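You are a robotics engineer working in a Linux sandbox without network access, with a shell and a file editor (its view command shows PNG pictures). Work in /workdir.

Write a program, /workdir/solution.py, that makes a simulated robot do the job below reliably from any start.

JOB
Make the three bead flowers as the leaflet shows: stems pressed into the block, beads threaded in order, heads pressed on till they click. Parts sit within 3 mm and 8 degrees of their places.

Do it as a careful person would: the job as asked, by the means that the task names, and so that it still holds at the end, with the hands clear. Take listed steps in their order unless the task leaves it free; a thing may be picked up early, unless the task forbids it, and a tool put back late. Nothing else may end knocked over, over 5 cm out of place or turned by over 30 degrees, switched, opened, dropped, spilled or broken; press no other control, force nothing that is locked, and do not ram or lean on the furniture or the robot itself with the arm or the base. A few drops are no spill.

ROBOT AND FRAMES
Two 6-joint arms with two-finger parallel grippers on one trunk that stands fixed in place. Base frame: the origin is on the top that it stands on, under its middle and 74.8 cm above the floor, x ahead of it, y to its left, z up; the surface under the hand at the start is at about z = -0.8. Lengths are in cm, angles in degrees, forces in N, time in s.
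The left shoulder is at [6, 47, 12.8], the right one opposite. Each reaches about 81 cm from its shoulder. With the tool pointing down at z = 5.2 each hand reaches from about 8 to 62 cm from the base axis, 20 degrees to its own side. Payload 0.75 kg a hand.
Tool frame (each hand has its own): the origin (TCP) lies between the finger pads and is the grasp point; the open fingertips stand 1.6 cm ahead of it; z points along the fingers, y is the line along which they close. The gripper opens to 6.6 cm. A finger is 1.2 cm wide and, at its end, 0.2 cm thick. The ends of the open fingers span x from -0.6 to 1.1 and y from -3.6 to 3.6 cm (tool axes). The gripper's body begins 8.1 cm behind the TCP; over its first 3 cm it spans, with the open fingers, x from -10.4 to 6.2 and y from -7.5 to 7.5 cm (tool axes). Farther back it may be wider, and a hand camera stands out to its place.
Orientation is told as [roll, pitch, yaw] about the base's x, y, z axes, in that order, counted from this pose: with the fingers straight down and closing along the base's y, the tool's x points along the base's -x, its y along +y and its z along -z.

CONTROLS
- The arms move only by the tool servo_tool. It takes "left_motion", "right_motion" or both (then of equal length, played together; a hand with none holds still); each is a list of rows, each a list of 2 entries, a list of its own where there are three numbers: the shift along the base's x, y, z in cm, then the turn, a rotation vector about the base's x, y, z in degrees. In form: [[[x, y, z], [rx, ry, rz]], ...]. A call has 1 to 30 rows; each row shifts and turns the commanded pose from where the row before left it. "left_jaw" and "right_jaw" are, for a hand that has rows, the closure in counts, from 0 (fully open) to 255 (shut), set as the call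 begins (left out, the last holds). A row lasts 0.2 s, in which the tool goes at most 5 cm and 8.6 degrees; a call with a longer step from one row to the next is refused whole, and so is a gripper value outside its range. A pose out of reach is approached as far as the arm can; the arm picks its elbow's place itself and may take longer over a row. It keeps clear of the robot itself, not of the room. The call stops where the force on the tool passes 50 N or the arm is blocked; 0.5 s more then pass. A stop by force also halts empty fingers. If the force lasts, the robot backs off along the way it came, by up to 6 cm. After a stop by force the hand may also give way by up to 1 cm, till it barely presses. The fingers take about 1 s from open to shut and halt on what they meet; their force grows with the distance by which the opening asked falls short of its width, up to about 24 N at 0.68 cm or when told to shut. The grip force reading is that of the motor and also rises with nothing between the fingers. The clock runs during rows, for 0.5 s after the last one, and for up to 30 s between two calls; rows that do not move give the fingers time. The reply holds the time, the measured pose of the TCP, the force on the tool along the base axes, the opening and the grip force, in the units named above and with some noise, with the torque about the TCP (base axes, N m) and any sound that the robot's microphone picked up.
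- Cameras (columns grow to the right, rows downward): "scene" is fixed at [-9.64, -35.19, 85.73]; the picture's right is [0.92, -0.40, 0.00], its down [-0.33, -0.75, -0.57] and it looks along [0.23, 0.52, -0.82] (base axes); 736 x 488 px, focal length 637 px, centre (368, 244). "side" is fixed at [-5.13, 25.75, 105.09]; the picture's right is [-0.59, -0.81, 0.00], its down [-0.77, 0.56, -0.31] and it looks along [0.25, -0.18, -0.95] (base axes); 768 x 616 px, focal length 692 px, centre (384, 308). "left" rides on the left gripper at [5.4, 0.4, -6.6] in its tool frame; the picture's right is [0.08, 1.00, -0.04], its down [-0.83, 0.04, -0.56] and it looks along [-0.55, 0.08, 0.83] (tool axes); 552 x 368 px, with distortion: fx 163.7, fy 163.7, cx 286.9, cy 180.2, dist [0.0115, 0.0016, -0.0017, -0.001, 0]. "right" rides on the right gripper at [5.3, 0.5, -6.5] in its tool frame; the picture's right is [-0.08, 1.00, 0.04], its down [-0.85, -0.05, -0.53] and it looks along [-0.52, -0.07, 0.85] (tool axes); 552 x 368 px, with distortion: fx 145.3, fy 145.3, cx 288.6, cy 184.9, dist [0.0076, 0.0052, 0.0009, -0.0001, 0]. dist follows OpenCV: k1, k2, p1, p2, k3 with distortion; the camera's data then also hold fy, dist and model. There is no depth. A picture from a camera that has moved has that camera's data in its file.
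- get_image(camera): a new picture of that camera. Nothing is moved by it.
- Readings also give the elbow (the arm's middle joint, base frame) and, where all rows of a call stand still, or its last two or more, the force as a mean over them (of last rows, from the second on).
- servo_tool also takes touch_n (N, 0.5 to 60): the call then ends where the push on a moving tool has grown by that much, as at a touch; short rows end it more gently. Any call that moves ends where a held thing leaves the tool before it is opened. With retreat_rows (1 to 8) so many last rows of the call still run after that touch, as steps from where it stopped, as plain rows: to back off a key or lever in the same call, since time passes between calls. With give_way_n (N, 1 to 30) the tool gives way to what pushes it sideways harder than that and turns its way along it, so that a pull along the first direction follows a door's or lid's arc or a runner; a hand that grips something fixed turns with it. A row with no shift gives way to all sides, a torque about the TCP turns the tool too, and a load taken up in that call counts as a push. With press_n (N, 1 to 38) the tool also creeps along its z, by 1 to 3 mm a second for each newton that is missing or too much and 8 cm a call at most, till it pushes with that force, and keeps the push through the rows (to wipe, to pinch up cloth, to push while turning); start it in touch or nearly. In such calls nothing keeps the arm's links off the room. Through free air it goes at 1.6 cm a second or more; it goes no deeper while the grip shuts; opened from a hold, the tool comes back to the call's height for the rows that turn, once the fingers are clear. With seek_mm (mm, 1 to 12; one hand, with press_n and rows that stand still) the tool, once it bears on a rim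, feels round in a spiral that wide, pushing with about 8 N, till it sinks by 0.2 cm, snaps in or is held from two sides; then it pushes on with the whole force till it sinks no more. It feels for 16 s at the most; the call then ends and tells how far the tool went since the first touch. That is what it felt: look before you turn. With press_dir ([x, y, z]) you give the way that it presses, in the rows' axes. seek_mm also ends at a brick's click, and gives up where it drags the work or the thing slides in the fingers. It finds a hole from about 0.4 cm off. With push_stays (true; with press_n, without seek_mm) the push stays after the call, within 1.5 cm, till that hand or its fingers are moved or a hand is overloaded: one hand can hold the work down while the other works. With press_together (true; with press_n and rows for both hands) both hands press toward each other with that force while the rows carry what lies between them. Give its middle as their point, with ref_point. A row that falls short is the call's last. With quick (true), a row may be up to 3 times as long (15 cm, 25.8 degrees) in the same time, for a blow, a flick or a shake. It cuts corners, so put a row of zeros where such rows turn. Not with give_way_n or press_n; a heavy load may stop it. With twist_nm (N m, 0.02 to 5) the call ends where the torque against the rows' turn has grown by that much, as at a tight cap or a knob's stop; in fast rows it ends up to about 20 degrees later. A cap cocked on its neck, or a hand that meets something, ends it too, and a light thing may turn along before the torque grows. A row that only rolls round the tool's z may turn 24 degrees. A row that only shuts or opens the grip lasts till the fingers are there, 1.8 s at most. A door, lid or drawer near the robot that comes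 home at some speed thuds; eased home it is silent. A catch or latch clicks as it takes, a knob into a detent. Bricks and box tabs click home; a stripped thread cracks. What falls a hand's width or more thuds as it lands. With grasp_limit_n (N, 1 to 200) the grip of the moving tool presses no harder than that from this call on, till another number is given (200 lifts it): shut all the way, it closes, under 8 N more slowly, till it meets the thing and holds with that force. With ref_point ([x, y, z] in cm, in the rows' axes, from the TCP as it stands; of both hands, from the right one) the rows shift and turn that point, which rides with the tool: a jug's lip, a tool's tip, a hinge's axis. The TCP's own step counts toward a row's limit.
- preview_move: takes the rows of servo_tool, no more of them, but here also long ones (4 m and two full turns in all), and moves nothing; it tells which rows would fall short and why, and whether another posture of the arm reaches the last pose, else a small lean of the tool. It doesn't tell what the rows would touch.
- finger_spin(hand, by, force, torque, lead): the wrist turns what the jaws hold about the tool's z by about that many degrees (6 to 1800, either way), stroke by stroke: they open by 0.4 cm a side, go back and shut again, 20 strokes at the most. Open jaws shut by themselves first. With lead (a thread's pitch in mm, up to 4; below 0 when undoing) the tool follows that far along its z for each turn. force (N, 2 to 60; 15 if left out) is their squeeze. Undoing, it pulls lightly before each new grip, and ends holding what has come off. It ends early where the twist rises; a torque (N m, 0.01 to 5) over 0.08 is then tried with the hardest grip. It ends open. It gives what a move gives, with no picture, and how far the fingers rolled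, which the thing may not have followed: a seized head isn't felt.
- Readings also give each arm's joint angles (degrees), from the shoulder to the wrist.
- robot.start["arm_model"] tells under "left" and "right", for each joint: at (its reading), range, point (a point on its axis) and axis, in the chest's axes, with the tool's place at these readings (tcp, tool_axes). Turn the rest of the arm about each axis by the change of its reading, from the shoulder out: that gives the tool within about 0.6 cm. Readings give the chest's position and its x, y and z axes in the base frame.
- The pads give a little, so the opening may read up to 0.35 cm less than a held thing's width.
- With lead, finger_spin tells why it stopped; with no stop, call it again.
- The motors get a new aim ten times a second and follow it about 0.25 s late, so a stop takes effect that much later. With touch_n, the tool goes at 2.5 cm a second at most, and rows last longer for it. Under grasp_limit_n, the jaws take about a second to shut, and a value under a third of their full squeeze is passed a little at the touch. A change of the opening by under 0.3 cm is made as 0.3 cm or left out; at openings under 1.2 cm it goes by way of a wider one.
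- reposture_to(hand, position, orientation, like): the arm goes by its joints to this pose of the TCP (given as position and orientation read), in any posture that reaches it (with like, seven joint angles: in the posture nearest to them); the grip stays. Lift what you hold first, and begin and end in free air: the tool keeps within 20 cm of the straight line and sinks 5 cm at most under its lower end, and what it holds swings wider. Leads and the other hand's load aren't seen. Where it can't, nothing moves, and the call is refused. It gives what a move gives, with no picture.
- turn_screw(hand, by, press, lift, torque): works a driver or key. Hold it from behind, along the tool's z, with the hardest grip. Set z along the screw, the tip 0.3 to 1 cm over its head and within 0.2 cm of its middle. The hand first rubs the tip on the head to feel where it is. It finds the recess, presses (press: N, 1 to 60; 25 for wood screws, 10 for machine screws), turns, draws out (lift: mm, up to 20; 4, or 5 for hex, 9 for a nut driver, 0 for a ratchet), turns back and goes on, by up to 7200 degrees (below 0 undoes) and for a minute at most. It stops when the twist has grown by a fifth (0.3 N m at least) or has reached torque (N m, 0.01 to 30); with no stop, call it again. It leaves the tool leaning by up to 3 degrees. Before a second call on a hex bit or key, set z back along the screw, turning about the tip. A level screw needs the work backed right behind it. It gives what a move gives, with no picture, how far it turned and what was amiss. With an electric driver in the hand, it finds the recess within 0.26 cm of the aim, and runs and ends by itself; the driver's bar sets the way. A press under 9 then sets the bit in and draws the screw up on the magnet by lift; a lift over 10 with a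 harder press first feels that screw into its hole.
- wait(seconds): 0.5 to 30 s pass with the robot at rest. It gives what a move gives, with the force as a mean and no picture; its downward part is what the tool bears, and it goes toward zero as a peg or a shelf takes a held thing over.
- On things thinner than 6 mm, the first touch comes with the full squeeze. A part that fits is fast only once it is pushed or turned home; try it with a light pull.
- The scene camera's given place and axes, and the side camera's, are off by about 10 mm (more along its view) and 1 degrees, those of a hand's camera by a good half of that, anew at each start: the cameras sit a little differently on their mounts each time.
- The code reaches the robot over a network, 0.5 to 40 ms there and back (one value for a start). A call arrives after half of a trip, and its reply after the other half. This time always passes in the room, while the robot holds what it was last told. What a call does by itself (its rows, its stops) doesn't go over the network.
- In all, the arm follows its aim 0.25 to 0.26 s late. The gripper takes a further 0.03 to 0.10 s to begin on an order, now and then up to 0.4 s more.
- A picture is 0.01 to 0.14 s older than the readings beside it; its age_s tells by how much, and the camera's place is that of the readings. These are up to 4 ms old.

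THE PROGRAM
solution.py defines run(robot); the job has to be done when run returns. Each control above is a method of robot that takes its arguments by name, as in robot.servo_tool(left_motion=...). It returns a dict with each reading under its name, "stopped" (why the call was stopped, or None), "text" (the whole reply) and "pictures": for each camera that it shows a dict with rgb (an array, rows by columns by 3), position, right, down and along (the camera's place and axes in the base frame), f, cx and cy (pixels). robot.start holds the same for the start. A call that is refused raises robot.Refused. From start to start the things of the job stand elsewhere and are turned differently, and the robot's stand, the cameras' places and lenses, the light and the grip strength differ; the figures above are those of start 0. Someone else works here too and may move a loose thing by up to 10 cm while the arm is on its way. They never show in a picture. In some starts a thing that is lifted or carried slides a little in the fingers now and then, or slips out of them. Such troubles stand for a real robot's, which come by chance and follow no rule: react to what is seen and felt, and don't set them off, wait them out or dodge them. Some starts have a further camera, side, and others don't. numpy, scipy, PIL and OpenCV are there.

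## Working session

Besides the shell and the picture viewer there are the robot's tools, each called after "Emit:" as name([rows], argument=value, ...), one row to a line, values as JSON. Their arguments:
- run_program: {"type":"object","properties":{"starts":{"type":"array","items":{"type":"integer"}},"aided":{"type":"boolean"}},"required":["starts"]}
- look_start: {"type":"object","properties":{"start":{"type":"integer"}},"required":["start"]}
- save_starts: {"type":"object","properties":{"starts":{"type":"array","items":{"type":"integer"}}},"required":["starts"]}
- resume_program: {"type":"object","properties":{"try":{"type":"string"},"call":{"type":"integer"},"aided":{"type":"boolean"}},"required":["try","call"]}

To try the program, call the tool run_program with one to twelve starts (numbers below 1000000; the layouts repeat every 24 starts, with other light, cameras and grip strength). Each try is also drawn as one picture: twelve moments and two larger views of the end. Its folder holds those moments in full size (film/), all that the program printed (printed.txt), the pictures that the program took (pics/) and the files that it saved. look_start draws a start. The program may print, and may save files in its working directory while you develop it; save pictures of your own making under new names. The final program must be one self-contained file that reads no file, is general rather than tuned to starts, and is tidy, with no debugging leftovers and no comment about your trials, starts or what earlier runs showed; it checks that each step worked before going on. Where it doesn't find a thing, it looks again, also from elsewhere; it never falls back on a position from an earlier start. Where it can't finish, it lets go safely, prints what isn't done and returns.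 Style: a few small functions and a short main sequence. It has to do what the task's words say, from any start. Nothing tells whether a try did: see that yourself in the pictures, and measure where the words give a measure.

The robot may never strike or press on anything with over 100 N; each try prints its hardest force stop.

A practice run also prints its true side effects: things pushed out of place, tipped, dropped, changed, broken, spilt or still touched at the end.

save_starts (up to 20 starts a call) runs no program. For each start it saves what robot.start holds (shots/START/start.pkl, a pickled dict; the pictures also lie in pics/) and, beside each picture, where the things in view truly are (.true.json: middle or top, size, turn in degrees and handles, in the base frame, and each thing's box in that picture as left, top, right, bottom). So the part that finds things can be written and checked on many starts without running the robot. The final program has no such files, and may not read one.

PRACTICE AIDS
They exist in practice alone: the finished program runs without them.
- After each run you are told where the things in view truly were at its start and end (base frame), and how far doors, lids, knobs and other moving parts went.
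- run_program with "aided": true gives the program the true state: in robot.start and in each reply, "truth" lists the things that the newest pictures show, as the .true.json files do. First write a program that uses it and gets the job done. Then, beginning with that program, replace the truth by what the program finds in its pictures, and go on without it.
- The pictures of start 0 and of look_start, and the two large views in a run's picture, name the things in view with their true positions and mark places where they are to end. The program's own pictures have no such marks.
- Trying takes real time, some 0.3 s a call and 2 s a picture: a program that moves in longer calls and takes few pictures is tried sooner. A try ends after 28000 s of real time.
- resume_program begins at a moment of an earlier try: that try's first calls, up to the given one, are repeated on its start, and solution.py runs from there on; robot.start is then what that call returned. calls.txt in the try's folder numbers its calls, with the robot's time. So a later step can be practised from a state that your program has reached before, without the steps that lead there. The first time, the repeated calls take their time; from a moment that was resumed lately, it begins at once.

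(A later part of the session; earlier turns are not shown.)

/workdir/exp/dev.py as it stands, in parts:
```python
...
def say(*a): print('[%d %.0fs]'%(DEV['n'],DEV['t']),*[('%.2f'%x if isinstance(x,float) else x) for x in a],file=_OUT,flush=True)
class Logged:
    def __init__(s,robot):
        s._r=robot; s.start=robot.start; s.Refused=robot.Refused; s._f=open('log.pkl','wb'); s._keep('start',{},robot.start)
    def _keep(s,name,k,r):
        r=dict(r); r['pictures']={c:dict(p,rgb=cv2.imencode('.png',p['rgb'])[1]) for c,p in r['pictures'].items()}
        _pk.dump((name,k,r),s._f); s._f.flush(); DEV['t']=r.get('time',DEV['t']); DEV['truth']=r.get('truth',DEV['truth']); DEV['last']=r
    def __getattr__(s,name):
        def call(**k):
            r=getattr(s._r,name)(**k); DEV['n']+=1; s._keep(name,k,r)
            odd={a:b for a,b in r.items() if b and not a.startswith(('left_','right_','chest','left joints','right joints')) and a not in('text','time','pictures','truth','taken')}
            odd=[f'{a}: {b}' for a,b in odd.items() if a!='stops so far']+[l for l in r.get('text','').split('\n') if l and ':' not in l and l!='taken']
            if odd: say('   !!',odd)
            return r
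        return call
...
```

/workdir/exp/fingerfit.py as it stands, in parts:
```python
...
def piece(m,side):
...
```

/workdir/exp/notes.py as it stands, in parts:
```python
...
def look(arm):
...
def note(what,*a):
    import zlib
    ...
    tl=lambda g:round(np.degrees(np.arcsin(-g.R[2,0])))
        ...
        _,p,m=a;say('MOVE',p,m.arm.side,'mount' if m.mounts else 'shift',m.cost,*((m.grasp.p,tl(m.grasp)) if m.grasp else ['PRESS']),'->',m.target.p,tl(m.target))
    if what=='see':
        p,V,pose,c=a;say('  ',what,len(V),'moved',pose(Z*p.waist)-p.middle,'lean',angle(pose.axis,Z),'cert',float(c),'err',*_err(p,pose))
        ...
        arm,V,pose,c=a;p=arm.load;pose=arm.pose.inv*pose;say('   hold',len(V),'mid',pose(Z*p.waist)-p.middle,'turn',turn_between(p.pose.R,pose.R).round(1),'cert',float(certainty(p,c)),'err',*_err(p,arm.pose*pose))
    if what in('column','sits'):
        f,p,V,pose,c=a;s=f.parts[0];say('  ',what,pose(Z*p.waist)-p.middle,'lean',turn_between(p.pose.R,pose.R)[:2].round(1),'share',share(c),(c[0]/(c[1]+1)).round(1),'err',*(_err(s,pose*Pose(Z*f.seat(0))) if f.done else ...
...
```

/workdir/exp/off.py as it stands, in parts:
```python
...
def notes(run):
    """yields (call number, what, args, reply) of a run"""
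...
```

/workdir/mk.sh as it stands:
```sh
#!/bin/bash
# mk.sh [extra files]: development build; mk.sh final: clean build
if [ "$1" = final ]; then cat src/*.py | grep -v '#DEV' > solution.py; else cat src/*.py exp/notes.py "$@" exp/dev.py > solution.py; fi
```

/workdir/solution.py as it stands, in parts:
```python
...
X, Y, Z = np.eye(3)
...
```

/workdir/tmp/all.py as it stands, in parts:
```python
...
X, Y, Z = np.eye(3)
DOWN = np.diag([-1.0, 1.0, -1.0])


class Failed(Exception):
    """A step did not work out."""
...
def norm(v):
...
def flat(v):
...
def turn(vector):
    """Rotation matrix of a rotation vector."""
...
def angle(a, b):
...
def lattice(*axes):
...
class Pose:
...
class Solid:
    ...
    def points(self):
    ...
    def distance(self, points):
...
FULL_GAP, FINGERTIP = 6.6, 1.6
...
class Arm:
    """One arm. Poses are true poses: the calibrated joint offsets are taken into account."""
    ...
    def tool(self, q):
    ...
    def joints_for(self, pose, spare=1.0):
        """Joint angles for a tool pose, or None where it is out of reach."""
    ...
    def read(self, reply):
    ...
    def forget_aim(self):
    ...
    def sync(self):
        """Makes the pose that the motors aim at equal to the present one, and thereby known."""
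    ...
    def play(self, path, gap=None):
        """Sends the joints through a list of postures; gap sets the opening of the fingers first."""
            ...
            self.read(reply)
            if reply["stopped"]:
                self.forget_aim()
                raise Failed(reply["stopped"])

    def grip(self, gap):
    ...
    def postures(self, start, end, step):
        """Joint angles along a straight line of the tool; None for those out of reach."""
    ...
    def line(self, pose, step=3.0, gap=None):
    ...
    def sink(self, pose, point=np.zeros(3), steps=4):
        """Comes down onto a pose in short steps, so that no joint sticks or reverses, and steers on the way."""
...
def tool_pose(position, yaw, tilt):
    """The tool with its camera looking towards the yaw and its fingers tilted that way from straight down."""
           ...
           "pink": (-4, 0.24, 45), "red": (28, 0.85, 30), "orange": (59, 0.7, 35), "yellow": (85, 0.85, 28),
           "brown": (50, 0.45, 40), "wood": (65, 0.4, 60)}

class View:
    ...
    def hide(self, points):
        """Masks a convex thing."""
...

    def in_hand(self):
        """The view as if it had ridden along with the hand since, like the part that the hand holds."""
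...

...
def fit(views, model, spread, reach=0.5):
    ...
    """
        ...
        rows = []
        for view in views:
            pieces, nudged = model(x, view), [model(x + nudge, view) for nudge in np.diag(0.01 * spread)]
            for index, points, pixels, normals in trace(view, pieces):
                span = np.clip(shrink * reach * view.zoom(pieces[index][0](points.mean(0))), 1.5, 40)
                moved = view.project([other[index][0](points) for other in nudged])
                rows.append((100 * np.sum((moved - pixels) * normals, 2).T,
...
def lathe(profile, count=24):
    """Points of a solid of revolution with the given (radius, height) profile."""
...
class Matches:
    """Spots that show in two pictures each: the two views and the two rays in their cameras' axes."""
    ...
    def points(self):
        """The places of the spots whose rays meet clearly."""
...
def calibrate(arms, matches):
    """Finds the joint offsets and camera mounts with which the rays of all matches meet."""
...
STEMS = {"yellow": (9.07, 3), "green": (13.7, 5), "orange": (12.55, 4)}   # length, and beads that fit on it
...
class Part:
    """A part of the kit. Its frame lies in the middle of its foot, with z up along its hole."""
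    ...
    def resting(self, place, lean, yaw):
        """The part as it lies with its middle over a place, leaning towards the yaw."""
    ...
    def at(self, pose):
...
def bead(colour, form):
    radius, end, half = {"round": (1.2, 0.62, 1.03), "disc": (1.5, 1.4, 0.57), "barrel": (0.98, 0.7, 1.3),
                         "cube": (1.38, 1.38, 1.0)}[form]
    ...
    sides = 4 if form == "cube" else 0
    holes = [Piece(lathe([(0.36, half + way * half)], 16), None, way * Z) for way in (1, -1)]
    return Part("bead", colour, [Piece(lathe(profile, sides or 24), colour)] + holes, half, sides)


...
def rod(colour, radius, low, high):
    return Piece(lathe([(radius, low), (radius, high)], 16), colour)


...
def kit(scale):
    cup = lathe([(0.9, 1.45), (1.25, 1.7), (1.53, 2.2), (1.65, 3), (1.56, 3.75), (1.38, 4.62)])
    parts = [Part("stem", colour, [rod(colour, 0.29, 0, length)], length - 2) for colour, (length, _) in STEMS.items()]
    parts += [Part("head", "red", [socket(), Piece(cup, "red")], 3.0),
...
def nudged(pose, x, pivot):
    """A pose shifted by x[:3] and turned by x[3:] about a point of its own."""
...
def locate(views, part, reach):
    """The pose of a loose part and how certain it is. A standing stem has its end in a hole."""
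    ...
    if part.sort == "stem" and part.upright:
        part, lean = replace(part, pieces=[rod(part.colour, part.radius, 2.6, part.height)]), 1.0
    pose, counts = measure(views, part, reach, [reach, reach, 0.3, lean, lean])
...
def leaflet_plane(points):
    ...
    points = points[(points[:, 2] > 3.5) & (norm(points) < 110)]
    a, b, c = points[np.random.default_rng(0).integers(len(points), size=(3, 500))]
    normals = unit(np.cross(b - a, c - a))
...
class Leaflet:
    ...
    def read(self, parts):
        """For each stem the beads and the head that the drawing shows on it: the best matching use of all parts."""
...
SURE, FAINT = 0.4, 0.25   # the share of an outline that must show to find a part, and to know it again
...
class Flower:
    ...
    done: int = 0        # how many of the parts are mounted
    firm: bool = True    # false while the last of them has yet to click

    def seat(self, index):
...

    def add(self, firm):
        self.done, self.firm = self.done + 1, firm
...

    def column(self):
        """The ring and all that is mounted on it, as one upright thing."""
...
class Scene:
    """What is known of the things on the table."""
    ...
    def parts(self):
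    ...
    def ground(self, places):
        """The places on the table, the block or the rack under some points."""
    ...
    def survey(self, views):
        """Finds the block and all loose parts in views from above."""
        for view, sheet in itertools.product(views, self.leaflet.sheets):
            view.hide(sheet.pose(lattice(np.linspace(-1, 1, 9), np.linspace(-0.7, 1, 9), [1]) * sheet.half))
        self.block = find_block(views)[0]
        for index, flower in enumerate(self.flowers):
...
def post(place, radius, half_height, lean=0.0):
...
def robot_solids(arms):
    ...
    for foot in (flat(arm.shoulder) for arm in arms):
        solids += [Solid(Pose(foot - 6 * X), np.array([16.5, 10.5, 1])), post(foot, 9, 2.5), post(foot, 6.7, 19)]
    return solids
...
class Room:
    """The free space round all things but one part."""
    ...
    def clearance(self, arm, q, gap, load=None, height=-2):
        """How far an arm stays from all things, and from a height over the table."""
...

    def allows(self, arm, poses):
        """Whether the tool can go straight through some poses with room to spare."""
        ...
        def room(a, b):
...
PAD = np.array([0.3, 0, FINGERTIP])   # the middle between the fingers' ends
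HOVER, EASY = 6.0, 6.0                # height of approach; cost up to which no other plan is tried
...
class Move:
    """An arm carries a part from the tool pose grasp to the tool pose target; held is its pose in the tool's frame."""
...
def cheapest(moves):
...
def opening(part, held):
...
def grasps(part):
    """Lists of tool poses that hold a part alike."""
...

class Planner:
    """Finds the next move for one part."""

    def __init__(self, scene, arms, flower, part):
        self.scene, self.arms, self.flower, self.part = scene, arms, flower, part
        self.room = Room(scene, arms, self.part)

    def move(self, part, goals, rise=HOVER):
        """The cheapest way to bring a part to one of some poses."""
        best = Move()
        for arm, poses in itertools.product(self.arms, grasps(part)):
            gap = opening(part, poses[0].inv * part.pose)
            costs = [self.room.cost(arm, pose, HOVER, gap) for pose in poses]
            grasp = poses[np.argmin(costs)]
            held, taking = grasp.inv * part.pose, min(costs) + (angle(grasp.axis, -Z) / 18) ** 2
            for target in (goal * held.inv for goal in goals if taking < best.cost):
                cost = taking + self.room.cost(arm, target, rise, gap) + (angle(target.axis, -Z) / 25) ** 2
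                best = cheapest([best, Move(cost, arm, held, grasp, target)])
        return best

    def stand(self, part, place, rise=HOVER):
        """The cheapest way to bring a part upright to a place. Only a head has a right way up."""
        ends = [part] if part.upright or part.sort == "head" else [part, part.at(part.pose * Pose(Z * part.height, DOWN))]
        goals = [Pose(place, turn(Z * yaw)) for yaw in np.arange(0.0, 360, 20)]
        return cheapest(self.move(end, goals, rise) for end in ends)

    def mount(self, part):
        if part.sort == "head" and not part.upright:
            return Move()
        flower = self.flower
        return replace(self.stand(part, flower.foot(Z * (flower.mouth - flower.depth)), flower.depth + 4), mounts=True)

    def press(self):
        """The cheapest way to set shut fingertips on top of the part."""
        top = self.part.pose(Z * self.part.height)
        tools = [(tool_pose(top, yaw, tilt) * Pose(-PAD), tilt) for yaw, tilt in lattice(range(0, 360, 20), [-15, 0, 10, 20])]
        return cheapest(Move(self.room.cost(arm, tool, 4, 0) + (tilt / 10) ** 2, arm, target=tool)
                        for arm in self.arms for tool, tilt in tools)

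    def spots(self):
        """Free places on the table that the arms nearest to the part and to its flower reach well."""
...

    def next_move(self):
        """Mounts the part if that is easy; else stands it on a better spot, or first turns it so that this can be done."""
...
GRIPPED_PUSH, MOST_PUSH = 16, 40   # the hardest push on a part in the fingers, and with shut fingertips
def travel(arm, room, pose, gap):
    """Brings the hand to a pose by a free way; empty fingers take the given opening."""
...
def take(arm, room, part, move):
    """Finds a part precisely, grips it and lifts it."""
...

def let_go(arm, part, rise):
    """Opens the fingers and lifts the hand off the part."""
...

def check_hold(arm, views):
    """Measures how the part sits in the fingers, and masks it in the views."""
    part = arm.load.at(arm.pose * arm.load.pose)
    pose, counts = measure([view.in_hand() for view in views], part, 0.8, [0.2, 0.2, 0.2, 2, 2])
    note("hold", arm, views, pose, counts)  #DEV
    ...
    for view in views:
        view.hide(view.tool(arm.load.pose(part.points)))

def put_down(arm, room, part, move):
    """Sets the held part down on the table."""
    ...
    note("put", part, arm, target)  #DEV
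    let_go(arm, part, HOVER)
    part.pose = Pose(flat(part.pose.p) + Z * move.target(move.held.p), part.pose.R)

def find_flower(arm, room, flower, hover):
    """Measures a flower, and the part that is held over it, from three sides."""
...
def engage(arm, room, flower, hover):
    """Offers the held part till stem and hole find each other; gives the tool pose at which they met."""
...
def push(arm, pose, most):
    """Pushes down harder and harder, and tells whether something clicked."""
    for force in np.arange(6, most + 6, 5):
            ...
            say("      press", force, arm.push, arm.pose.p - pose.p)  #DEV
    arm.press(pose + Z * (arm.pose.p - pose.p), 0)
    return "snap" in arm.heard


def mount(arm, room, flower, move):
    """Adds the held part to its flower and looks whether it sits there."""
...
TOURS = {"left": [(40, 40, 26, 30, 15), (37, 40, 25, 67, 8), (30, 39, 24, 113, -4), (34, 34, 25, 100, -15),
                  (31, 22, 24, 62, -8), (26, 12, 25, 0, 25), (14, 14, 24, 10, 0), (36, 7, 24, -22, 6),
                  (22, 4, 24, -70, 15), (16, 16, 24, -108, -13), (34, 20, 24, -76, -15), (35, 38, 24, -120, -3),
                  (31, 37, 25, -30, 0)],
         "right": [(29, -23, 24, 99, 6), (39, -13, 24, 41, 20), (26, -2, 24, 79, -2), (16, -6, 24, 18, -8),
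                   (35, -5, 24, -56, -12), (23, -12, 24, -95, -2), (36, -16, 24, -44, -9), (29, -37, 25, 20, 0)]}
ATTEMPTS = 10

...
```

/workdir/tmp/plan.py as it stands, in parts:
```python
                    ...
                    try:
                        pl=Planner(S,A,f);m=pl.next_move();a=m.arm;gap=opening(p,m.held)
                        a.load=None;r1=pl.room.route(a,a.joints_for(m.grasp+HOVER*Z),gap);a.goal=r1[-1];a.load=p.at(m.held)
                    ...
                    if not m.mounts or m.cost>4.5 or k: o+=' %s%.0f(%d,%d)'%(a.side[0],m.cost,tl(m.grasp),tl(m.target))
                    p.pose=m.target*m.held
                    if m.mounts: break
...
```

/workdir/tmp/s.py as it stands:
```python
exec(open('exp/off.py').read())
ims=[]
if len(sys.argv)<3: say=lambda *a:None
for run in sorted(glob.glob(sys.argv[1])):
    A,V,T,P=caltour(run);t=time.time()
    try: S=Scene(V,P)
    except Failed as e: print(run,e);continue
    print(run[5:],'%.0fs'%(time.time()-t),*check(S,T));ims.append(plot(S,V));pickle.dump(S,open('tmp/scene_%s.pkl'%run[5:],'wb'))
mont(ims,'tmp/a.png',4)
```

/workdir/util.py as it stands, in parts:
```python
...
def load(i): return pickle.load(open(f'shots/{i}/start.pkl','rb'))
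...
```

View /workdir/tmp/a.png

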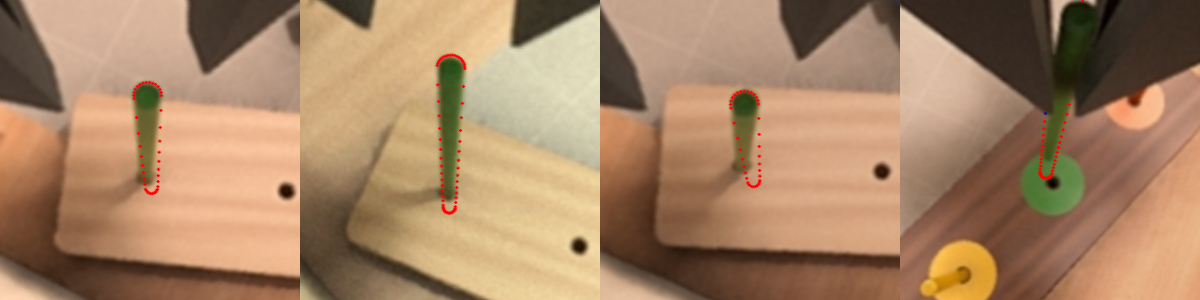

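```bash
cd /workdir && cp -r src tmp/src_026 && cat > tmp/ed.py <<'EOF'
def sub(f,a,b,n=1):
    f='src/'+[x for x in __import__('os').listdir('src') if x.startswith(f)][0] if '/' not in f else f
    s=open(f).read();assert s.count(a)==n,(f,a[:60],s.count(a));open(f,'w').write(s.replace(a,b))
def span(f,a,b,new):
    """replace from a up to (not including) b; b None = end"""
    f='src/'+[x for x in __import__('os').listdir('src') if x.startswith(f)][0] if '/' not in f else f
    s=open(f).read();assert s.count(a)==1,(f,a,s.count(a));i=s.index(a);j=s.index(b,i+1) if b else len(s);open(f,'w').write(s[:i]+new+s[j:])
EOF
cat > tmp/a.py <<'EOF'
exec(open('tmp/ed.py').read())
sub('a_','''            if reply["stopped"]:
                self.forget_aim()
                raise Failed(reply["stopped"])''','''            if reply["stopped"] or "would meet" in reply["text"]:
                self.forget_aim()
                raise Failed(reply["stopped"] or "the robot is in its own way")''')
sub('a_','DOWN = np.diag([-1.0, 1.0, -1.0])\n','DOWN = np.diag([-1.0, 1.0, -1.0])\nRANDOM = np.random.default_rng(0)\n')
sub('e_','np.random.default_rng(0).integers','RANDOM.integers')
sub('b_','"brown": (50, 0.45, 40),','"olive": (122, 0.38, 48), "brown": (50, 0.45, 40),')
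sub('d_','"barrel": (0.98, 0.7, 1.3)','"barrel": (0.98, 0.74, 1.3)')
sub('d_','lathe([(0.36, half','lathe([(0.43, half')
sub('d_','''    parts = [Part("stem", colour, [rod(colour, 0.29, 0, length)], length - 2) for colour, (length, _) in STEMS.items()]''',
'''    parts = [Part("stem", colour, [rod(colour.replace("green", "olive"), 0.28, 0, length)], length - 2)
             for colour, (length, _) in STEMS.items()]''')
sub('d_','lathe([(radius, low), (radius, high)], 16)','lathe([(radius - 0.1, low), (radius, low + 0.4), (radius, high - 0.1), (radius - 0.05, high)], 16)')
sub('d_','pieces=[rod(part.colour, part.radius, 2.6, part.height)]','pieces=[rod(part.pieces[0].colour, part.radius, 3.2, part.height)]')
# ---- flower
span('f_','    def add(self, firm):','    def column(self):','''    def add(self, pose, firm):
        self.parts[self.done].pose, self.done, self.firm = pose, self.done + 1, firm
        self.stand(self.foot)

    def undo(self):
        self.last.pose, self.done, self.firm = None, self.done - 1, True

''')
sub('f_','''    firm: bool = True    # false while the last of them has yet to click
''','''    firm: bool = True    # false till the last of them has clicked or, if it is a bead, has been seen in its place

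    @property
    def last(self):
        return self.parts[self.done - 1]

    @property
    def to_do(self):
        return self.parts[self.done - (not self.firm):]
''')
# ---- planner
sub('g_','post(foot, 9, 2.5), post(foot, 6.7, 19)','post(foot, 11, 8.5), post(foot, 6.7, 19)')
span('g_','class Planner:',None,'''class Planner:
    """Finds the next move for one part. With some chance in its costs, it does not repeat a plan that failed."""

    def __init__(self, scene, arms, flower, chance):
        self.scene, self.arms, self.flower, self.part = scene, arms, flower, flower.to_do[0]
        self.room, self.chance = Room(scene, arms, self.part), chance

    def cost(self, arm, pose, rise, gap, usual_tilt):
        return self.room.cost(arm, pose, rise, gap) + (angle(pose.axis, -Z) / usual_tilt) ** 2 + self.chance * RANDOM.random()

    def holds(self, part):
        """Each arm's cheapest grasp for each way to hold a part. Only a head has a right way up."""
        ends = [part.pose] if part.upright or part.sort == "head" else [part.pose, part.pose * Pose(Z * part.height, DOWN)]
        moves = []
        for arm, poses in itertools.product(self.arms, grasps(part)):
            gap = opening(part, poses[0].inv * part.pose)
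            best = cheapest(Move(self.cost(arm, pose, HOVER, gap, 18), arm, grasp=pose) for pose in poses)
            moves += [replace(best, held=best.grasp.inv * end) for end in ends]
        return sorted(moves, key=lambda move: move.cost)

    def carry(self, holds, goals, rise=HOVER):
        """The cheapest way to bring the part to one of some poses."""
        best = Move()
        for hold in holds:
            gap = opening(self.part, hold.held)
            for target in (goal * hold.held.inv for goal in goals if hold.cost < best.cost):
                cost = hold.cost + self.cost(hold.arm, target, rise, gap, 25)
                best = cheapest([best, replace(hold, cost=cost, target=target)])
        return best

    def stand(self, holds, place, rise=HOVER):
        return self.carry(holds, [Pose(place, turn(Z * yaw)) for yaw in np.arange(0.0, 360, 20)], rise)

    def mount(self, holds):
        flower = self.flower
        holds = [hold for hold in holds if self.part.sort != "head" or angle(hold.held.axis, -Z) < 35]
        return replace(self.stand(holds, flower.foot(Z * (flower.mouth - flower.depth)), flower.depth + 4), mounts=True)

    def press(self):
        """The cheapest way to set shut fingertips on top of the flower."""
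        top = max((part.pose(Z * part.height) for part in self.flower.parts[:self.flower.done]), key=lambda point: point[2])
        tools = [tool_pose(top, yaw, tilt) * Pose(-PAD) for yaw, tilt in lattice(range(0, 360, 20), [-15, 0, 10, 20])]
        return cheapest(Move(self.cost(arm, tool, 4, 0, 10), arm, target=tool + -0.3 * Z)
                        for arm in self.arms for tool in (tool + 0.3 * Z for tool in tools))

    def spots(self, start):
        """Free places on the table that the arms nearest to a start and to the flower reach well."""
        places = lattice(np.arange(8, 50, 1.5), np.arange(-18, 50, 1.5), [self.scene.table + 1])
        free = np.minimum(self.room.solids.distance(places).min(0), self.room.clutter.distance(places).min(0) + 1)
        score = np.minimum(free, 7) - 0.02 * norm(places - start) - 100 * (free < self.part.radius + 1.5)
        for end in (start, self.flower.foot.p):
            arm = min(self.arms, key=lambda arm: norm(arm.shoulder - end))
            score -= 0.6 * np.maximum(abs(norm(flat(places - arm.shoulder)) - 39) - 11, 0)
        for _ in range(4):
            place = places[np.argmax(score)]
            if score.max() > -50:
                yield place - Z
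            score[norm(places - place) < 7] = -100

    def fetch(self):
        """Mounts the part if that is easy; else stands it on a better spot, or first lays it another way round."""
        part, stands = self.part, self.part.sort != "stem"
        holds = [Move(0, arm, arm.load.pose, arm.pose) for arm in self.arms if arm.load] or self.holds(part)
        best = self.mount(holds)
        spots = list(self.spots(holds[0].grasp.p)) if best.cost > EASY else []
        for spot in spots * stands:
            first = self.stand(holds, spot)
            if first.cost < best.cost:
                second = self.mount(self.holds(part.resting(spot, 0, 0)))
                best = cheapest([best, replace(first, cost=first.cost + second.cost)])
        if best.cost == np.inf and part.pose and not part.upright:
            for spot, yaw in itertools.product(spots, np.arange(0.0, 360, 45)):
                turned = part.at(nudged(part.pose, np.r_[spot - self.scene.ground(part.middle), 0, 0, yaw], part.waist * Z))
                first = self.carry(holds, [turned.pose])
                if first.cost < best.cost:
                    second = self.stand(self.holds(turned), spot) if stands else self.mount(self.holds(turned))
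                    best = cheapest([best, replace(first, cost=first.cost + second.cost)])
        return best

    def next_move(self):
        if self.part.pose is None and not any(arm.load for arm in self.arms):
            raise Failed(f"the {self.part} is not in sight")
        move = self.fetch() if self.flower.firm else self.press()
        if move.cost == np.inf:
            raise Failed(f"no way to get at the {self.part}")
        return move
''')
# ---- actions
span('h_','def let_go(','def check_hold','''def let_go(arm):
    """Opens the fingers and tells where the part was."""
    pose, gap, arm.load = arm.pose * arm.load.pose, opening(arm.load, arm.load.pose), None
    arm.grip(gap)
    return pose


def back_off(arm):
    """Lifts the hand clear after trouble. It keeps a part that it still holds."""
    if arm.gap < 0.2:
        arm.load = None
    if not arm.load:
        arm.grip(min(arm.gap + 1, FULL_GAP))
    arm.play([q for q in arm.postures(arm.pose, arm.pose + HOVER * Z, 1.5) if q is not None])
    arm.sync()


''')
sub('h_','part, 0.8, [0.2, 0.2, 0.2, 2, 2])','part, 0.7 + 0.05 * part.height, [0.2, 0.2, 0.2, 2, 2])')
span('h_','    let_go(arm, part, HOVER)','def find_flower','''    pose = let_go(arm)
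    part.pose = pose + Z * (move.target(move.held.p) - pose.p)
    arm.line(target + HOVER * Z, 2)


''')
span('h_','def mount(arm',None,'''def find_mounted(views, part):
    """The pose of a part on its flower, or None if it does not show there."""
    pose, shown = locate(views, replace(part, pieces=[piece for piece in part.pieces if piece.colour]), 0.6)
    note("sits", part, views, pose, shown)  #DEV
    return pose if shown > (FAINT if len(views) > 1 else SURE) and norm(pose.p - part.pose.p) < 1 else None


def mount(arm, room, flower, move):
    """Puts the held part on its flower."""
    sort, depth = arm.load.sort, flower.depth
    hover = move.target + (depth + 4) * Z
    travel(arm, room, hover, arm.gap)
    end = engage(arm, room, flower, hover) + -depth * Z
    if sort == "head":
        push(arm, end, GRIPPED_PUSH)
    else:
        arm.line(end, 0.7)
    note("in", flower, arm, end)  #DEV
    flower.add(let_go(arm), firm="snap" in arm.heard)
    arm.line(end + (depth + 4) * Z, 2)
    if sort == "bead":
        flower.firm = bool(find_mounted([look(arm)], flower.last))


def make_sure(arm, room, flower, move):
    """Looks for the part that was put on last. Shut fingertips press a stem or a head till it clicks."""
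    part, hover = flower.last, move.target + 4 * Z
    travel(arm, room, hover, FULL_GAP)
    pose = find_mounted(find_flower(arm, room, flower, hover), part)
    flower.firm = bool(pose) and part.sort == "bead"
    if pose and not flower.firm:
        touch = move.target + ((pose if part.sort == "head" else part.pose)(Z * part.height) - move.target(PAD))
        arm.grip(0)
        arm.sink(touch + 0.2 * Z, PAD)
        arm.line(touch + -0.2 * Z)
        flower.firm = push(arm, touch, MOST_PUSH)
        arm.line(hover)
    if not flower.firm:
        flower.undo()
        raise Failed(f"the {part} is not on its flower")
''')
sub('h_','''    """Pushes down harder and harder, and tells whether something clicked."""''','''    """Pushes down harder and harder, and tells whether the thing below clicked or bore the hardest push."""''')
sub('h_','''    arm.press(pose + Z * (arm.pose.p - pose.p), 0)
    return "snap" in arm.heard''','''    home = "snap" in arm.heard or arm.push > 0.9 * most
    arm.press(pose + Z * (arm.pose.p - pose.p), 0)
    return home''')
span('i_','ATTEMPTS = 10',None,'''RESTS = {"left": (30, 45, 25, 0, 0), "right": (30, -45, 25, 0, 0)}
MOST_MOVES = 14   # for one part


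def viewpoint(arm, x, y, z, yaw, tilt):
    """A pose high over the table, and higher by what hangs from the hand."""
    return tool_pose([x, y, z + (arm.load.waist if arm.load else 0)], yaw, tilt)


class Builder:
    """Works with one arm at a time while the other one rests."""

    def __init__(self, robot):
        self.troubles, self.scene = (Failed, robot.Refused), None
        self.arms = [Arm(robot, side) for side in TOURS]
        self.busy = self.arms[-1]

    def go(self, pose):
        if self.scene:
            travel(self.busy, Room(self.scene, self.arms), pose, FULL_GAP)
        else:
            self.busy.play([self.busy.joints_for(pose)], FULL_GAP)

    def use(self, arm):
        """Sends the arm that worked last to its resting place unless it goes on."""
        if self.busy is not arm:
            self.go(viewpoint(self.busy, *RESTS[self.busy.side]))
        self.busy = arm or self.busy

    def tour(self, scatter):
        """Pictures of the whole table, from viewpoints that are scattered round the usual ones."""
        views = []
        for arm in self.arms:
            self.use(arm)
            for place in TOURS[arm.side]:
                pose = viewpoint(arm, *(place + scatter * RANDOM.uniform(-1, 1, 5) * [1, 1, 0.3, 5, 2]))
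                if arm.joints_for(pose) is not None and not (self.scene and Room(self.scene, self.arms).crowds(arm, pose)):
                    self.go(pose)
                    views.append(look(arm))
        return views

    def get_bearings(self):
        """Calibrates the arms, reads the leaflet and finds the kit."""
        for arm in self.arms:
            arm.sync()
        for scatter in (0, 1, 1.5):
            try:
                matches = Matches(self.tour(scatter))
                calibrate(self.arms, matches)
                self.scene = Scene(matches.views, matches.points())
                note("scene", self)  #DEV
                return
            except Failed as trouble:
                print(f"Looking again: {trouble}")
        raise Failed("the kit was not found")

    def advance(self, flower, chance):
        """Makes one move with a flower's next part."""
        planner = Planner(self.scene, self.arms, flower, chance)
        move = planner.next_move()
        note("move", self, planner.part, move)  #DEV
        self.use(move.arm)
        if not flower.firm:
            return make_sure(move.arm, planner.room, flower, move)
        if not move.arm.load:
            take(move.arm, planner.room, planner.part, move)
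        if move.mounts:
            mount(move.arm, planner.room, flower, move)
        else:
            put_down(move.arm, planner.room, planner.part, move)

    def recover(self, flower):
        """A part that slipped right over its flower may be on it. After other trouble, all is looked at anew."""
        arm = self.busy
        pose = arm.load and arm.pose * arm.load.pose
        back_off(arm)
        if pose and not arm.load and norm(flat(pose.p - flower.foot.p)) < 1:
            flower.add(pose, firm=False)
        else:
            self.scene.survey(self.tour(3))
            note("scene", self)  #DEV

    def add(self, flower):
        """Mounts a flower's next part."""
        part, failures, lost = flower.to_do[0], 0, False
        for _ in range(MOST_MOVES):
            try:
                if lost:
                    self.recover(flower)
                self.advance(flower, chance=failures)
                lost = False
            except self.troubles as trouble:
                print(f"Trouble with the {part}: {trouble}")
                failures, lost = failures + 1, True
            if part not in flower.to_do:
                return
        raise Failed(f"the {part} could not be mounted")

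    def withdraw(self):
        """Sets down what a hand still holds and takes the hands clear."""
        for arm in (arm for arm in self.arms if arm.load):
            flower = next(flower for flower in self.scene.flowers if flower.to_do and str(flower.to_do[0]) == str(arm.load))
            planner = Planner(self.scene, self.arms, flower, 0)
            self.use(arm)
            put_down(arm, planner.room, planner.part, planner.lay_aside())
        self.use(None)


def run(robot):
    builder = Builder(robot)
    try:
        builder.get_bearings()
        for sort in ("stem", "bead", "head"):
            for flower in sorted(builder.scene.flowers, key=lambda flower: flower.parts[0].height):
                while flower.to_do and flower.to_do[0].sort == sort:
                    builder.add(flower)
        print("The three flowers are made.")
    except builder.troubles as trouble:
        left = [str(part) for flower in builder.scene.flowers for part in flower.to_do] if builder.scene else ["all parts"]
        print(f"Stopped: {trouble}. Not mounted: {', '.join(left)}.")
    builder.withdraw()
''')
sub('g_','''    def allows(self, arm, poses):''','''    def crowds(self, arm, pose):
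        return self.clearance(arm, arm.joints_for(pose), FULL_GAP, arm.load) < 2

    def allows(self, arm, poses):''')
sub('g_','''        holds = [Move(0, arm, arm.load.pose, arm.pose) for arm in self.arms if arm.load] or self.holds(part)
''','''        holds = self.held or self.holds(part)
''')
sub('g_','''        self.room, self.chance = Room(scene, arms, self.part), chance
''','''        self.room, self.chance = Room(scene, arms, self.part), chance
        self.held = [Move(0, arm, arm.load.pose, arm.pose) for arm in arms if arm.load]
''')
sub('g_','not any(arm.load for arm in self.arms):','not self.held:')
sub('g_','''    def next_move(self):''','''    def lay_aside(self):
        return cheapest(self.stand(self.held, spot) for spot in self.spots(self.flower.foot.p))

    def next_move(self):''')
sub('f_','''        for view, sheet in itertools.product(views, self.leaflet.sheets):
            view.hide(sheet.pose(lattice(np.linspace(-1, 1, 9), np.linspace(-0.7, 1, 9), [1]) * sheet.half))
''','''        for view in views:
            view.hide_load()
            for sheet in self.leaflet.sheets:
                view.hide(sheet.pose(lattice(np.linspace(-1, 1, 9), np.linspace(-0.7, 1, 9), [1]) * sheet.half))
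''')
sub('h_','        view.hide(view.tool(arm.load.pose(part.points)))','        view.hide_load()')
sub('b_','''    def in_hand(self):''','''    def hide_load(self):
        if self.arm.load:
            self.hide(self.tool(self.arm.load.pose(self.arm.load.points)))

    def in_hand(self):''')
sub('exp/notes.py',"if what=='see':","if what in('see','sits'):")
sub('exp/notes.py',"if what in('column','sits'):","if what=='column':")
sub('exp/dev.py',"class Logged:","_print=print\ndef print(*a,**k): _print(*a,**k) if k else say('TROUBLE',*a)\nclass Logged:")
sub('tmp/sum.py',"""o+=' sits'+sq(g(r'share \\S+ (\\[.*?\\])'))""","""o+=' sits'+w[3]+g(r'cert 0?(\\S+)')""")
EOF
python tmp/a.py && sed -i "s/^Builder.__init__=.*/Builder.__init__=lambda s,robot:vars(s).update(robot=robot,troubles=(Failed,robot.Refused))/" rs.sh && sed -i 's/Planner(S,A,f)/Planner(S,A,f,0)/; s/                    p.pose=m.target\*m.held/                    p.pose=m.target*m.held;a.load=None/' tmp/plan.py && export OMP_NUM_THREADS=1 OPENBLAS_NUM_THREADS=1 && (python tmp/s.py 'runs/022_start7[2-7]' && python tmp/plan.py 'runs/022_start7[2-7]' ) > tmp/o1 2>&1 & 
cd /workdir; sleep 2; export OMP_NUM_THREADS=1 OPENBLAS_NUM_THREADS=1; (python tmp/s.py 'runs/022_start7[89]'; python tmp/s.py 'runs/022_start8*'; python tmp/plan.py 'runs/022_start7[89]';  python tmp/plan.py 'runs/022_start8*' ) > tmp/o2 2>&1; wait; cat tmp/o1 tmp/o2 | cut -c1-250
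```

```text
022_start72 10s shift [0.48 0.04 0.11] table 0.15 scale 1.000 [] missing []
022_start73 11s shift [0.52 0.06 0.17] table 0.11 scale 1.003 [] missing []
022_start74 10s shift [-0.1  -0.12 -0.26] table -0.22 scale 1.004 [] missing []
022_start75 12s shift [-0.53  0.18 -0.05] table -0.06 scale 1.003 [] missing []
022_start76 11s shift [-0.45 -0.41 -0.05] table -0.14 scale 1.001 [] missing []
022_start77 11s shift [-0.54  0.01 -0.01] table 0.02 scale 0.998 [] missing []
72 12s purb r5(20,20); greb r6(20,20); redh l12(-10,-10) l11(30,-48) l2(0,0)
73 10s purb r5(20,20); purb r6(-10,-10) l2(0,0); yelb r4(0,0) l2(0,0); redh l12(30,-48) l2(0,0)
74 14s teab l7(-20,-20); redh r14(0,0) r12(40,-38) l2(0,0)
75 8s orab l13(-20,-20); pinb l5(20,20); redh l11(30,-48) l2(0,0)
76 9s bluh r5(20,20); whih r3(0,0) l2(0,0); redh l11(30,-48) l2(0,0)
77 7s orab l5(-20,-20); redh l13(-20,58) l2(0,0)
022_start78 11s shift [-0.11  0.17 -0.13] table -0.14 scale 1.001 [] missing []
022_start79 10s shift [-0.19 -0.16 -0.14] table -0.06 scale 0.999 [] missing []
022_start80 12s shift [-0.68  0.36 -0.14] table -0.21 scale 1.003 [('pink bead', array([-0.56,  0.29, -0.15])), ('yellow stem', array([-0.52,  0.36, -0.4 ])), ('green stem', array([-0.6 ,  0.45, -0.69]))] missing []
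022_start81 11s shift [-0.04 -0.07  0.08] table 0.11 scale 1.001 [] missing []
022_start82 11s shift [-0.53 -0.23 -0.13] table -0.10 scale 1.002 [] missing []
022_start83 10s shift [ 0.15 -0.23 -0.3 ] table -0.21 scale 0.999 [] missing []
78 13s purb r4(10,10) l2(0,0); greb r3(0,0) l2(0,0); purb r5(0,0) l3(10,10); yelb l8(-30,-30); redh l14(-20,58) l2(0,0)
79 8s pinb r5(20,20); purb r5(20,20); greb r5(20,20); bluh r9(-20,-20); redh l12(-30,48) l2(10,10)
80 12s orab l6(20,20); redh l12(-10,-10) l11(30,-48) l2(0,0)
81 8s redh l11(30,-48) l2(0,0)
82 9s purb l5(-20,-20); purb r4(0,0) l2(0,0); redh l14(30,-48) l2(0,0)
83 9s purb r12(30,30) l2(0,0); redh l11(30,-48) l2(0,0)
```

```bash
cd /workdir && cat > tmp/a.py <<'EOF'
exec(open('tmp/ed.py').read())
span('g_','        top = max((part.pose','    def spots(','''        top = max((part.pose(Z * part.height) for part in self.flower.parts[:self.flower.done]), key=Z.dot) + 0.4 * Z
        tools = [tool_pose(top, yaw, tilt) * Pose(-PAD) for yaw, tilt in lattice(range(0, 360, 20), [-15, 0, 10, 20])]
        return cheapest(Move(self.cost(arm, tool, 4, 0, 10), arm, target=tool) for arm in self.arms for tool in tools)

''')
span('i_','        part, failures, lost =','            if part not in flower.to_do','''        part, failures = flower.to_do[0], 0
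        for _ in range(MOST_MOVES):
            try:
                if self.lost:
                    self.recover(flower)
                self.lost = False
                self.advance(flower, chance=failures)
            except self.troubles as trouble:
                print(f"Trouble with the {part}: {trouble}")
                failures, self.lost = failures + 1, True
''')
sub('i_','self.troubles, self.scene = (Failed, robot.Refused), None','self.troubles, self.scene, self.lost = (Failed, robot.Refused), None, False')
EOF
python tmp/a.py && sed -i 's/robot=robot,troubles/robot=robot,lost=False,troubles/' rs.sh && ./mk.sh && python -c "import ast;ast.parse(open('solution.py').read())"
```

```text
(no output)
```

Emit:
run_program(starts=[75,81], aided=true)

```text
start 75: the program ran to its end; ended at 835 s after 859 calls; force stops 0; side effects: none; picture: runs/028_start75/film.png
truly, at the start (base frame, cm): flower block middle [36.2, 21.4, 0.9], turned 168.0 degrees; round bead middle [40.3, 40.3, 0.3], turned 8.0 degrees; disc bead middle [18.4, 3.7, -0.2], turned -74.0 degrees; round bead middle [46.2, -1.4, 0.3], turned 96.0 degrees; cube bead middle [37.3, -7.8, 0.2], turned 119.0 degrees; round bead middle [26.2, 11.4, 0.3], turned 149.0 degrees; barrel bead middle [10.8, -5.4, 0.5], turned 93.0 degrees; disc bead middle [18.2, 60.7, -0.2], turned -39.0 degrees; round bead middle [23.9, 40.8, 0.3], turned 11.0 degrees; barrel bead middle [7.5, 29.3, 0.5], turned 154.0 degrees; round bead middle [17.2, 13.1, 0.3], turned 142.0 degrees; cube bead middle [38.7, 12.4, 0.2], turned 10.0 degrees; round bead middle [30.9, 33.0, 0.3], turned -64.0 degrees; short stem middle [29.8, 55.5, 4.6], turned -80.0 degrees; forget-me-not head middle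 [36.4, 47.1, 0.7], turned -136.0 degrees; long stem middle [41.2, 61.9, 7.1], turned -60.0 degrees
truly, at the end (base frame, cm): flower block middle [36.2, 21.4, 0.9], turned 168.0 degrees; round bead middle [36.2, 21.3, 5.8], turned 31.0 degrees; disc bead middle [36.1, 21.3, 10.4], turned -40.0 degrees; round bead middle [43.5, 19.8, 7.2], turned 45.0 degrees; cube bead middle [28.8, 22.9, 8.6], turned 126.0 degrees; round bead middle [43.5, 19.9, 3.7], turned 170.0 degrees; barrel bead middle [36.1, 21.4, 8.3], turned 93.0 degrees; disc bead middle [43.5, 19.8, 5.4], turned -115.0 degrees; round bead middle [36.2, 21.4, 12.1], turned 24.0 degrees; barrel bead middle [28.8, 22.8, 4.0], turned -97.0 degrees; round bead middle [28.9, 22.9, 6.5], turned 142.0 degrees; cube bead middle [36.1, 21.3, 3.6], turned 43.0 degrees; round bead middle [28.8, 22.9, 10.8], turned -165.0 degrees; forget-me-not head middle [43.5, 19.8, 10.2], turned -155.0 degrees; long stem middle [36.2, 21.4, 7.5], turned -61.0 degrees; tulip head middle [36.2, 21.4, 16.0], turned -64.0 degrees

start 81: the program ran to its end; ended at 737 s after 785 calls; force stops 0; side effects: none; picture: runs/028_start81/film.png
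truly, at the start (base frame, cm): flower block middle [18.7, 21.6, 1.0], turned -106.0 degrees; round bead middle [34.7, 20.9, 0.4], turned 147.0 degrees; disc bead middle [31.1, 11.9, -0.1], turned 31.0 degrees; round bead middle [48.4, 53.9, 0.4], turned -104.0 degrees; cube bead middle [8.2, 10.7, 0.3], turned -99.0 degrees; round bead middle [31.3, 6.3, 0.4], turned 1.0 degrees; barrel bead middle [43.9, 37.5, 0.6], turned 174.0 degrees; disc bead middle [25.9, 40.5, -0.1], turned -17.0 degrees; round bead middle [42.6, 17.2, 0.4], turned -24.0 degrees; barrel bead middle [49.6, 12.5, 0.6], turned -150.0 degrees; round bead middle [54.3, 52.0, 0.4], turned -59.0 degrees; cube bead middle [36.5, 1.2, 0.3], turned 167.0 degrees; round bead middle [29.7, -5.7, 0.4], turned 85.0 degrees; short stem middle [21.7, 55.5, 4.8], turned 94.0 degrees; forget-me-not head middle [28.3, 47.6, 0.8], turned -152.0 degrees; long stem middle [33.8, 60.7, 7.3], turned -66.0 degrees
truly, at the end (base frame, cm): flower block middle [18.6, 21.5, 1.0], turned -106.0 degrees; round bead middle [18.7, 21.5, 6.0], turned 141.0 degrees; disc bead middle [18.6, 21.4, 10.6], turned 28.0 degrees; round bead middle [20.8, 28.8, 7.4], turned -107.0 degrees; cube bead middle [16.5, 14.3, 8.8], turned -157.0 degrees; round bead middle [20.8, 28.7, 3.8], turned -5.0 degrees; barrel bead middle [18.6, 21.5, 8.5], turned 146.0 degrees; disc bead middle [20.8, 28.7, 5.6], turned -122.0 degrees; round bead middle [18.7, 21.5, 12.3], turned -20.0 degrees; barrel bead middle [16.5, 14.3, 4.1], turned -164.0 degrees; round bead middle [16.5, 14.2, 6.6], turned 163.0 degrees; cube bead middle [18.6, 21.5, 3.8], turned 110.0 degrees; round bead middle [16.4, 14.3, 11.0], turned 71.0 degrees; short stem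 middle [20.8, 28.8, 5.2], turned 24.0 degrees; forget-me-not head middle [20.8, 28.8, 10.4], turned 168.0 degrees; long stem middle [18.6, 21.5, 7.7], turned -84.0 degrees
```

```bash
cd /workdir && python tmp/sum.py 028
```

```text
== runs/028_start75

   [46 54s] SCENE scale 1.07 table -0.87 missing [] lying ['red head'] [0, 0, 0]
46 yels l m0 see3.82 h.95 c.74 >-1.25/-1
82 yels l P c.83 sits3.76 SNAP
104 oras l m0 see3.77 h.95 c.67 >-1.19/-0
139 oras l P c.72 sits3.76 SNAP
160 gres l m0 see3.80 h.96 c.96 >-1.22/1
195 gres l P c.78 sits3.77 SNAP
216 greb l m0 see3.85 h.61 c.79 >-1.23/-0 sits1.71
253 orab l m-20 see3.69 h.62 c.86 >-1.43/0 sits1.77
289 pinb l m20 see3.72 h.84 c.74 >-1.23/-1 sits1.78
325 teab l m-10 see3.72 h.58 c.67 >-1.17/0 sits1.48
362 pinb l m0 see3.77 h.72 c.73 >-1.21/1 sits1.73
399 purb l m20 see3.70 h.83 c.79 >-1.19/0 sits1.77
435 greb l m0 see3.76 h.72 c.64 >-1.14/-0 sits1.67
473 purb l m-20 see3.67 h.62 c.79 >-1.27/1 sits1.57
511 greb l m0 see3.82 h.58 c.67 >-1.23/1 sits1.75
547 yelb l m0 see3.69 h.71 c.68 >-1.30/-1 sits1.79
583 orab l m0 see3.76 h.78 c.60 >-1.30/-1 sits1.83
619 whib l m0 see3.56 h.71 c.60 >-1.23/1 sits1.75
655 bluh l m0 see3.91 h.88 c.79 >-1.18/0
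693 bluh l P c.77 sits3.94 SNAP
714 whih l m0 see3.89 h.93 c.63 >-1.08/5
754 whih l P c.70 sits3.84 SNAP
775 redh l s30 see3.66 h.34
799 redh l m0 see3.50 h.61 c.59 >-1.07/9
837 redh l P c.59 sits3.70 SNAP
   [858 833s] TROUBLE The three flowers are made.
   [859 835s] real time 1084.61 cpu 33.73
== runs/028_start81

   [46 51s] SCENE scale 1.08 table -0.67 missing [] lying ['red head'] [0, 0, 0]
46 yels l m0 see3.84 h.95 c.68 >-1.37/-1
82 yels l P c.87 sits3.77 SNAP
102 oras l m0 see3.83 h.95 c.79 >-1.32/-1
137 oras l P c.85 sits3.82 SNAP
158 gres l m-10 see3.84 h.94 c.95 >-1.23/1
193 gres l P c.86 sits3.75 SNAP
213 greb l m0 see3.88 h.81 c.92 >-1.31/0 sits1.72
249 orab l m0 see3.74 h.65 c.89 >-1.41/0 sits1.75
285 pinb l m0 see3.67 h.75 c.85 >-1.23/-0 sits1.69
321 teab l m10 see3.67 h.71 c.81 >-1.32/-1 sits1.42
357 pinb l m0 see3.75 h.84 c.82 >-1.22/-1 sits1.67
395 purb l m0 see3.63 h.51 c.74 >-1.32/-0 sits1.41
433 greb l m10 see3.85 h.44 c.64 >-1.25/-0 sits1.71
469 purb l m10 see3.73 h.65 c.86 >-1.27/0 sits1.62
505 greb l m0 see3.90 h.81 c.76 >-1.38/0 sits1.77
541 yelb l m0 see3.72 h.79 c.75 >-1.16/0 sits1.77
577 orab l m0 see3.74 h.66 c.63 >-1.34/0 sits1.80
613 whib l m0 see3.60 h.79 c.64 >-1.41/0 sits1.80
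649 bluh l m0 see3.91 h.88 c.77 >-1.27/-1 SNAP
686 whih l m0 see3.90 h.91 c.64 >-1.12/3 SNAP
723 redh l s30 see3.69 h.52
747 redh l m0 see3.69 h.37 c.63 >-1.24/-0 SNAP
   [784 734s] TROUBLE The three flowers are made.
   [785 737s] real time 968.08 cpu 30.52
```

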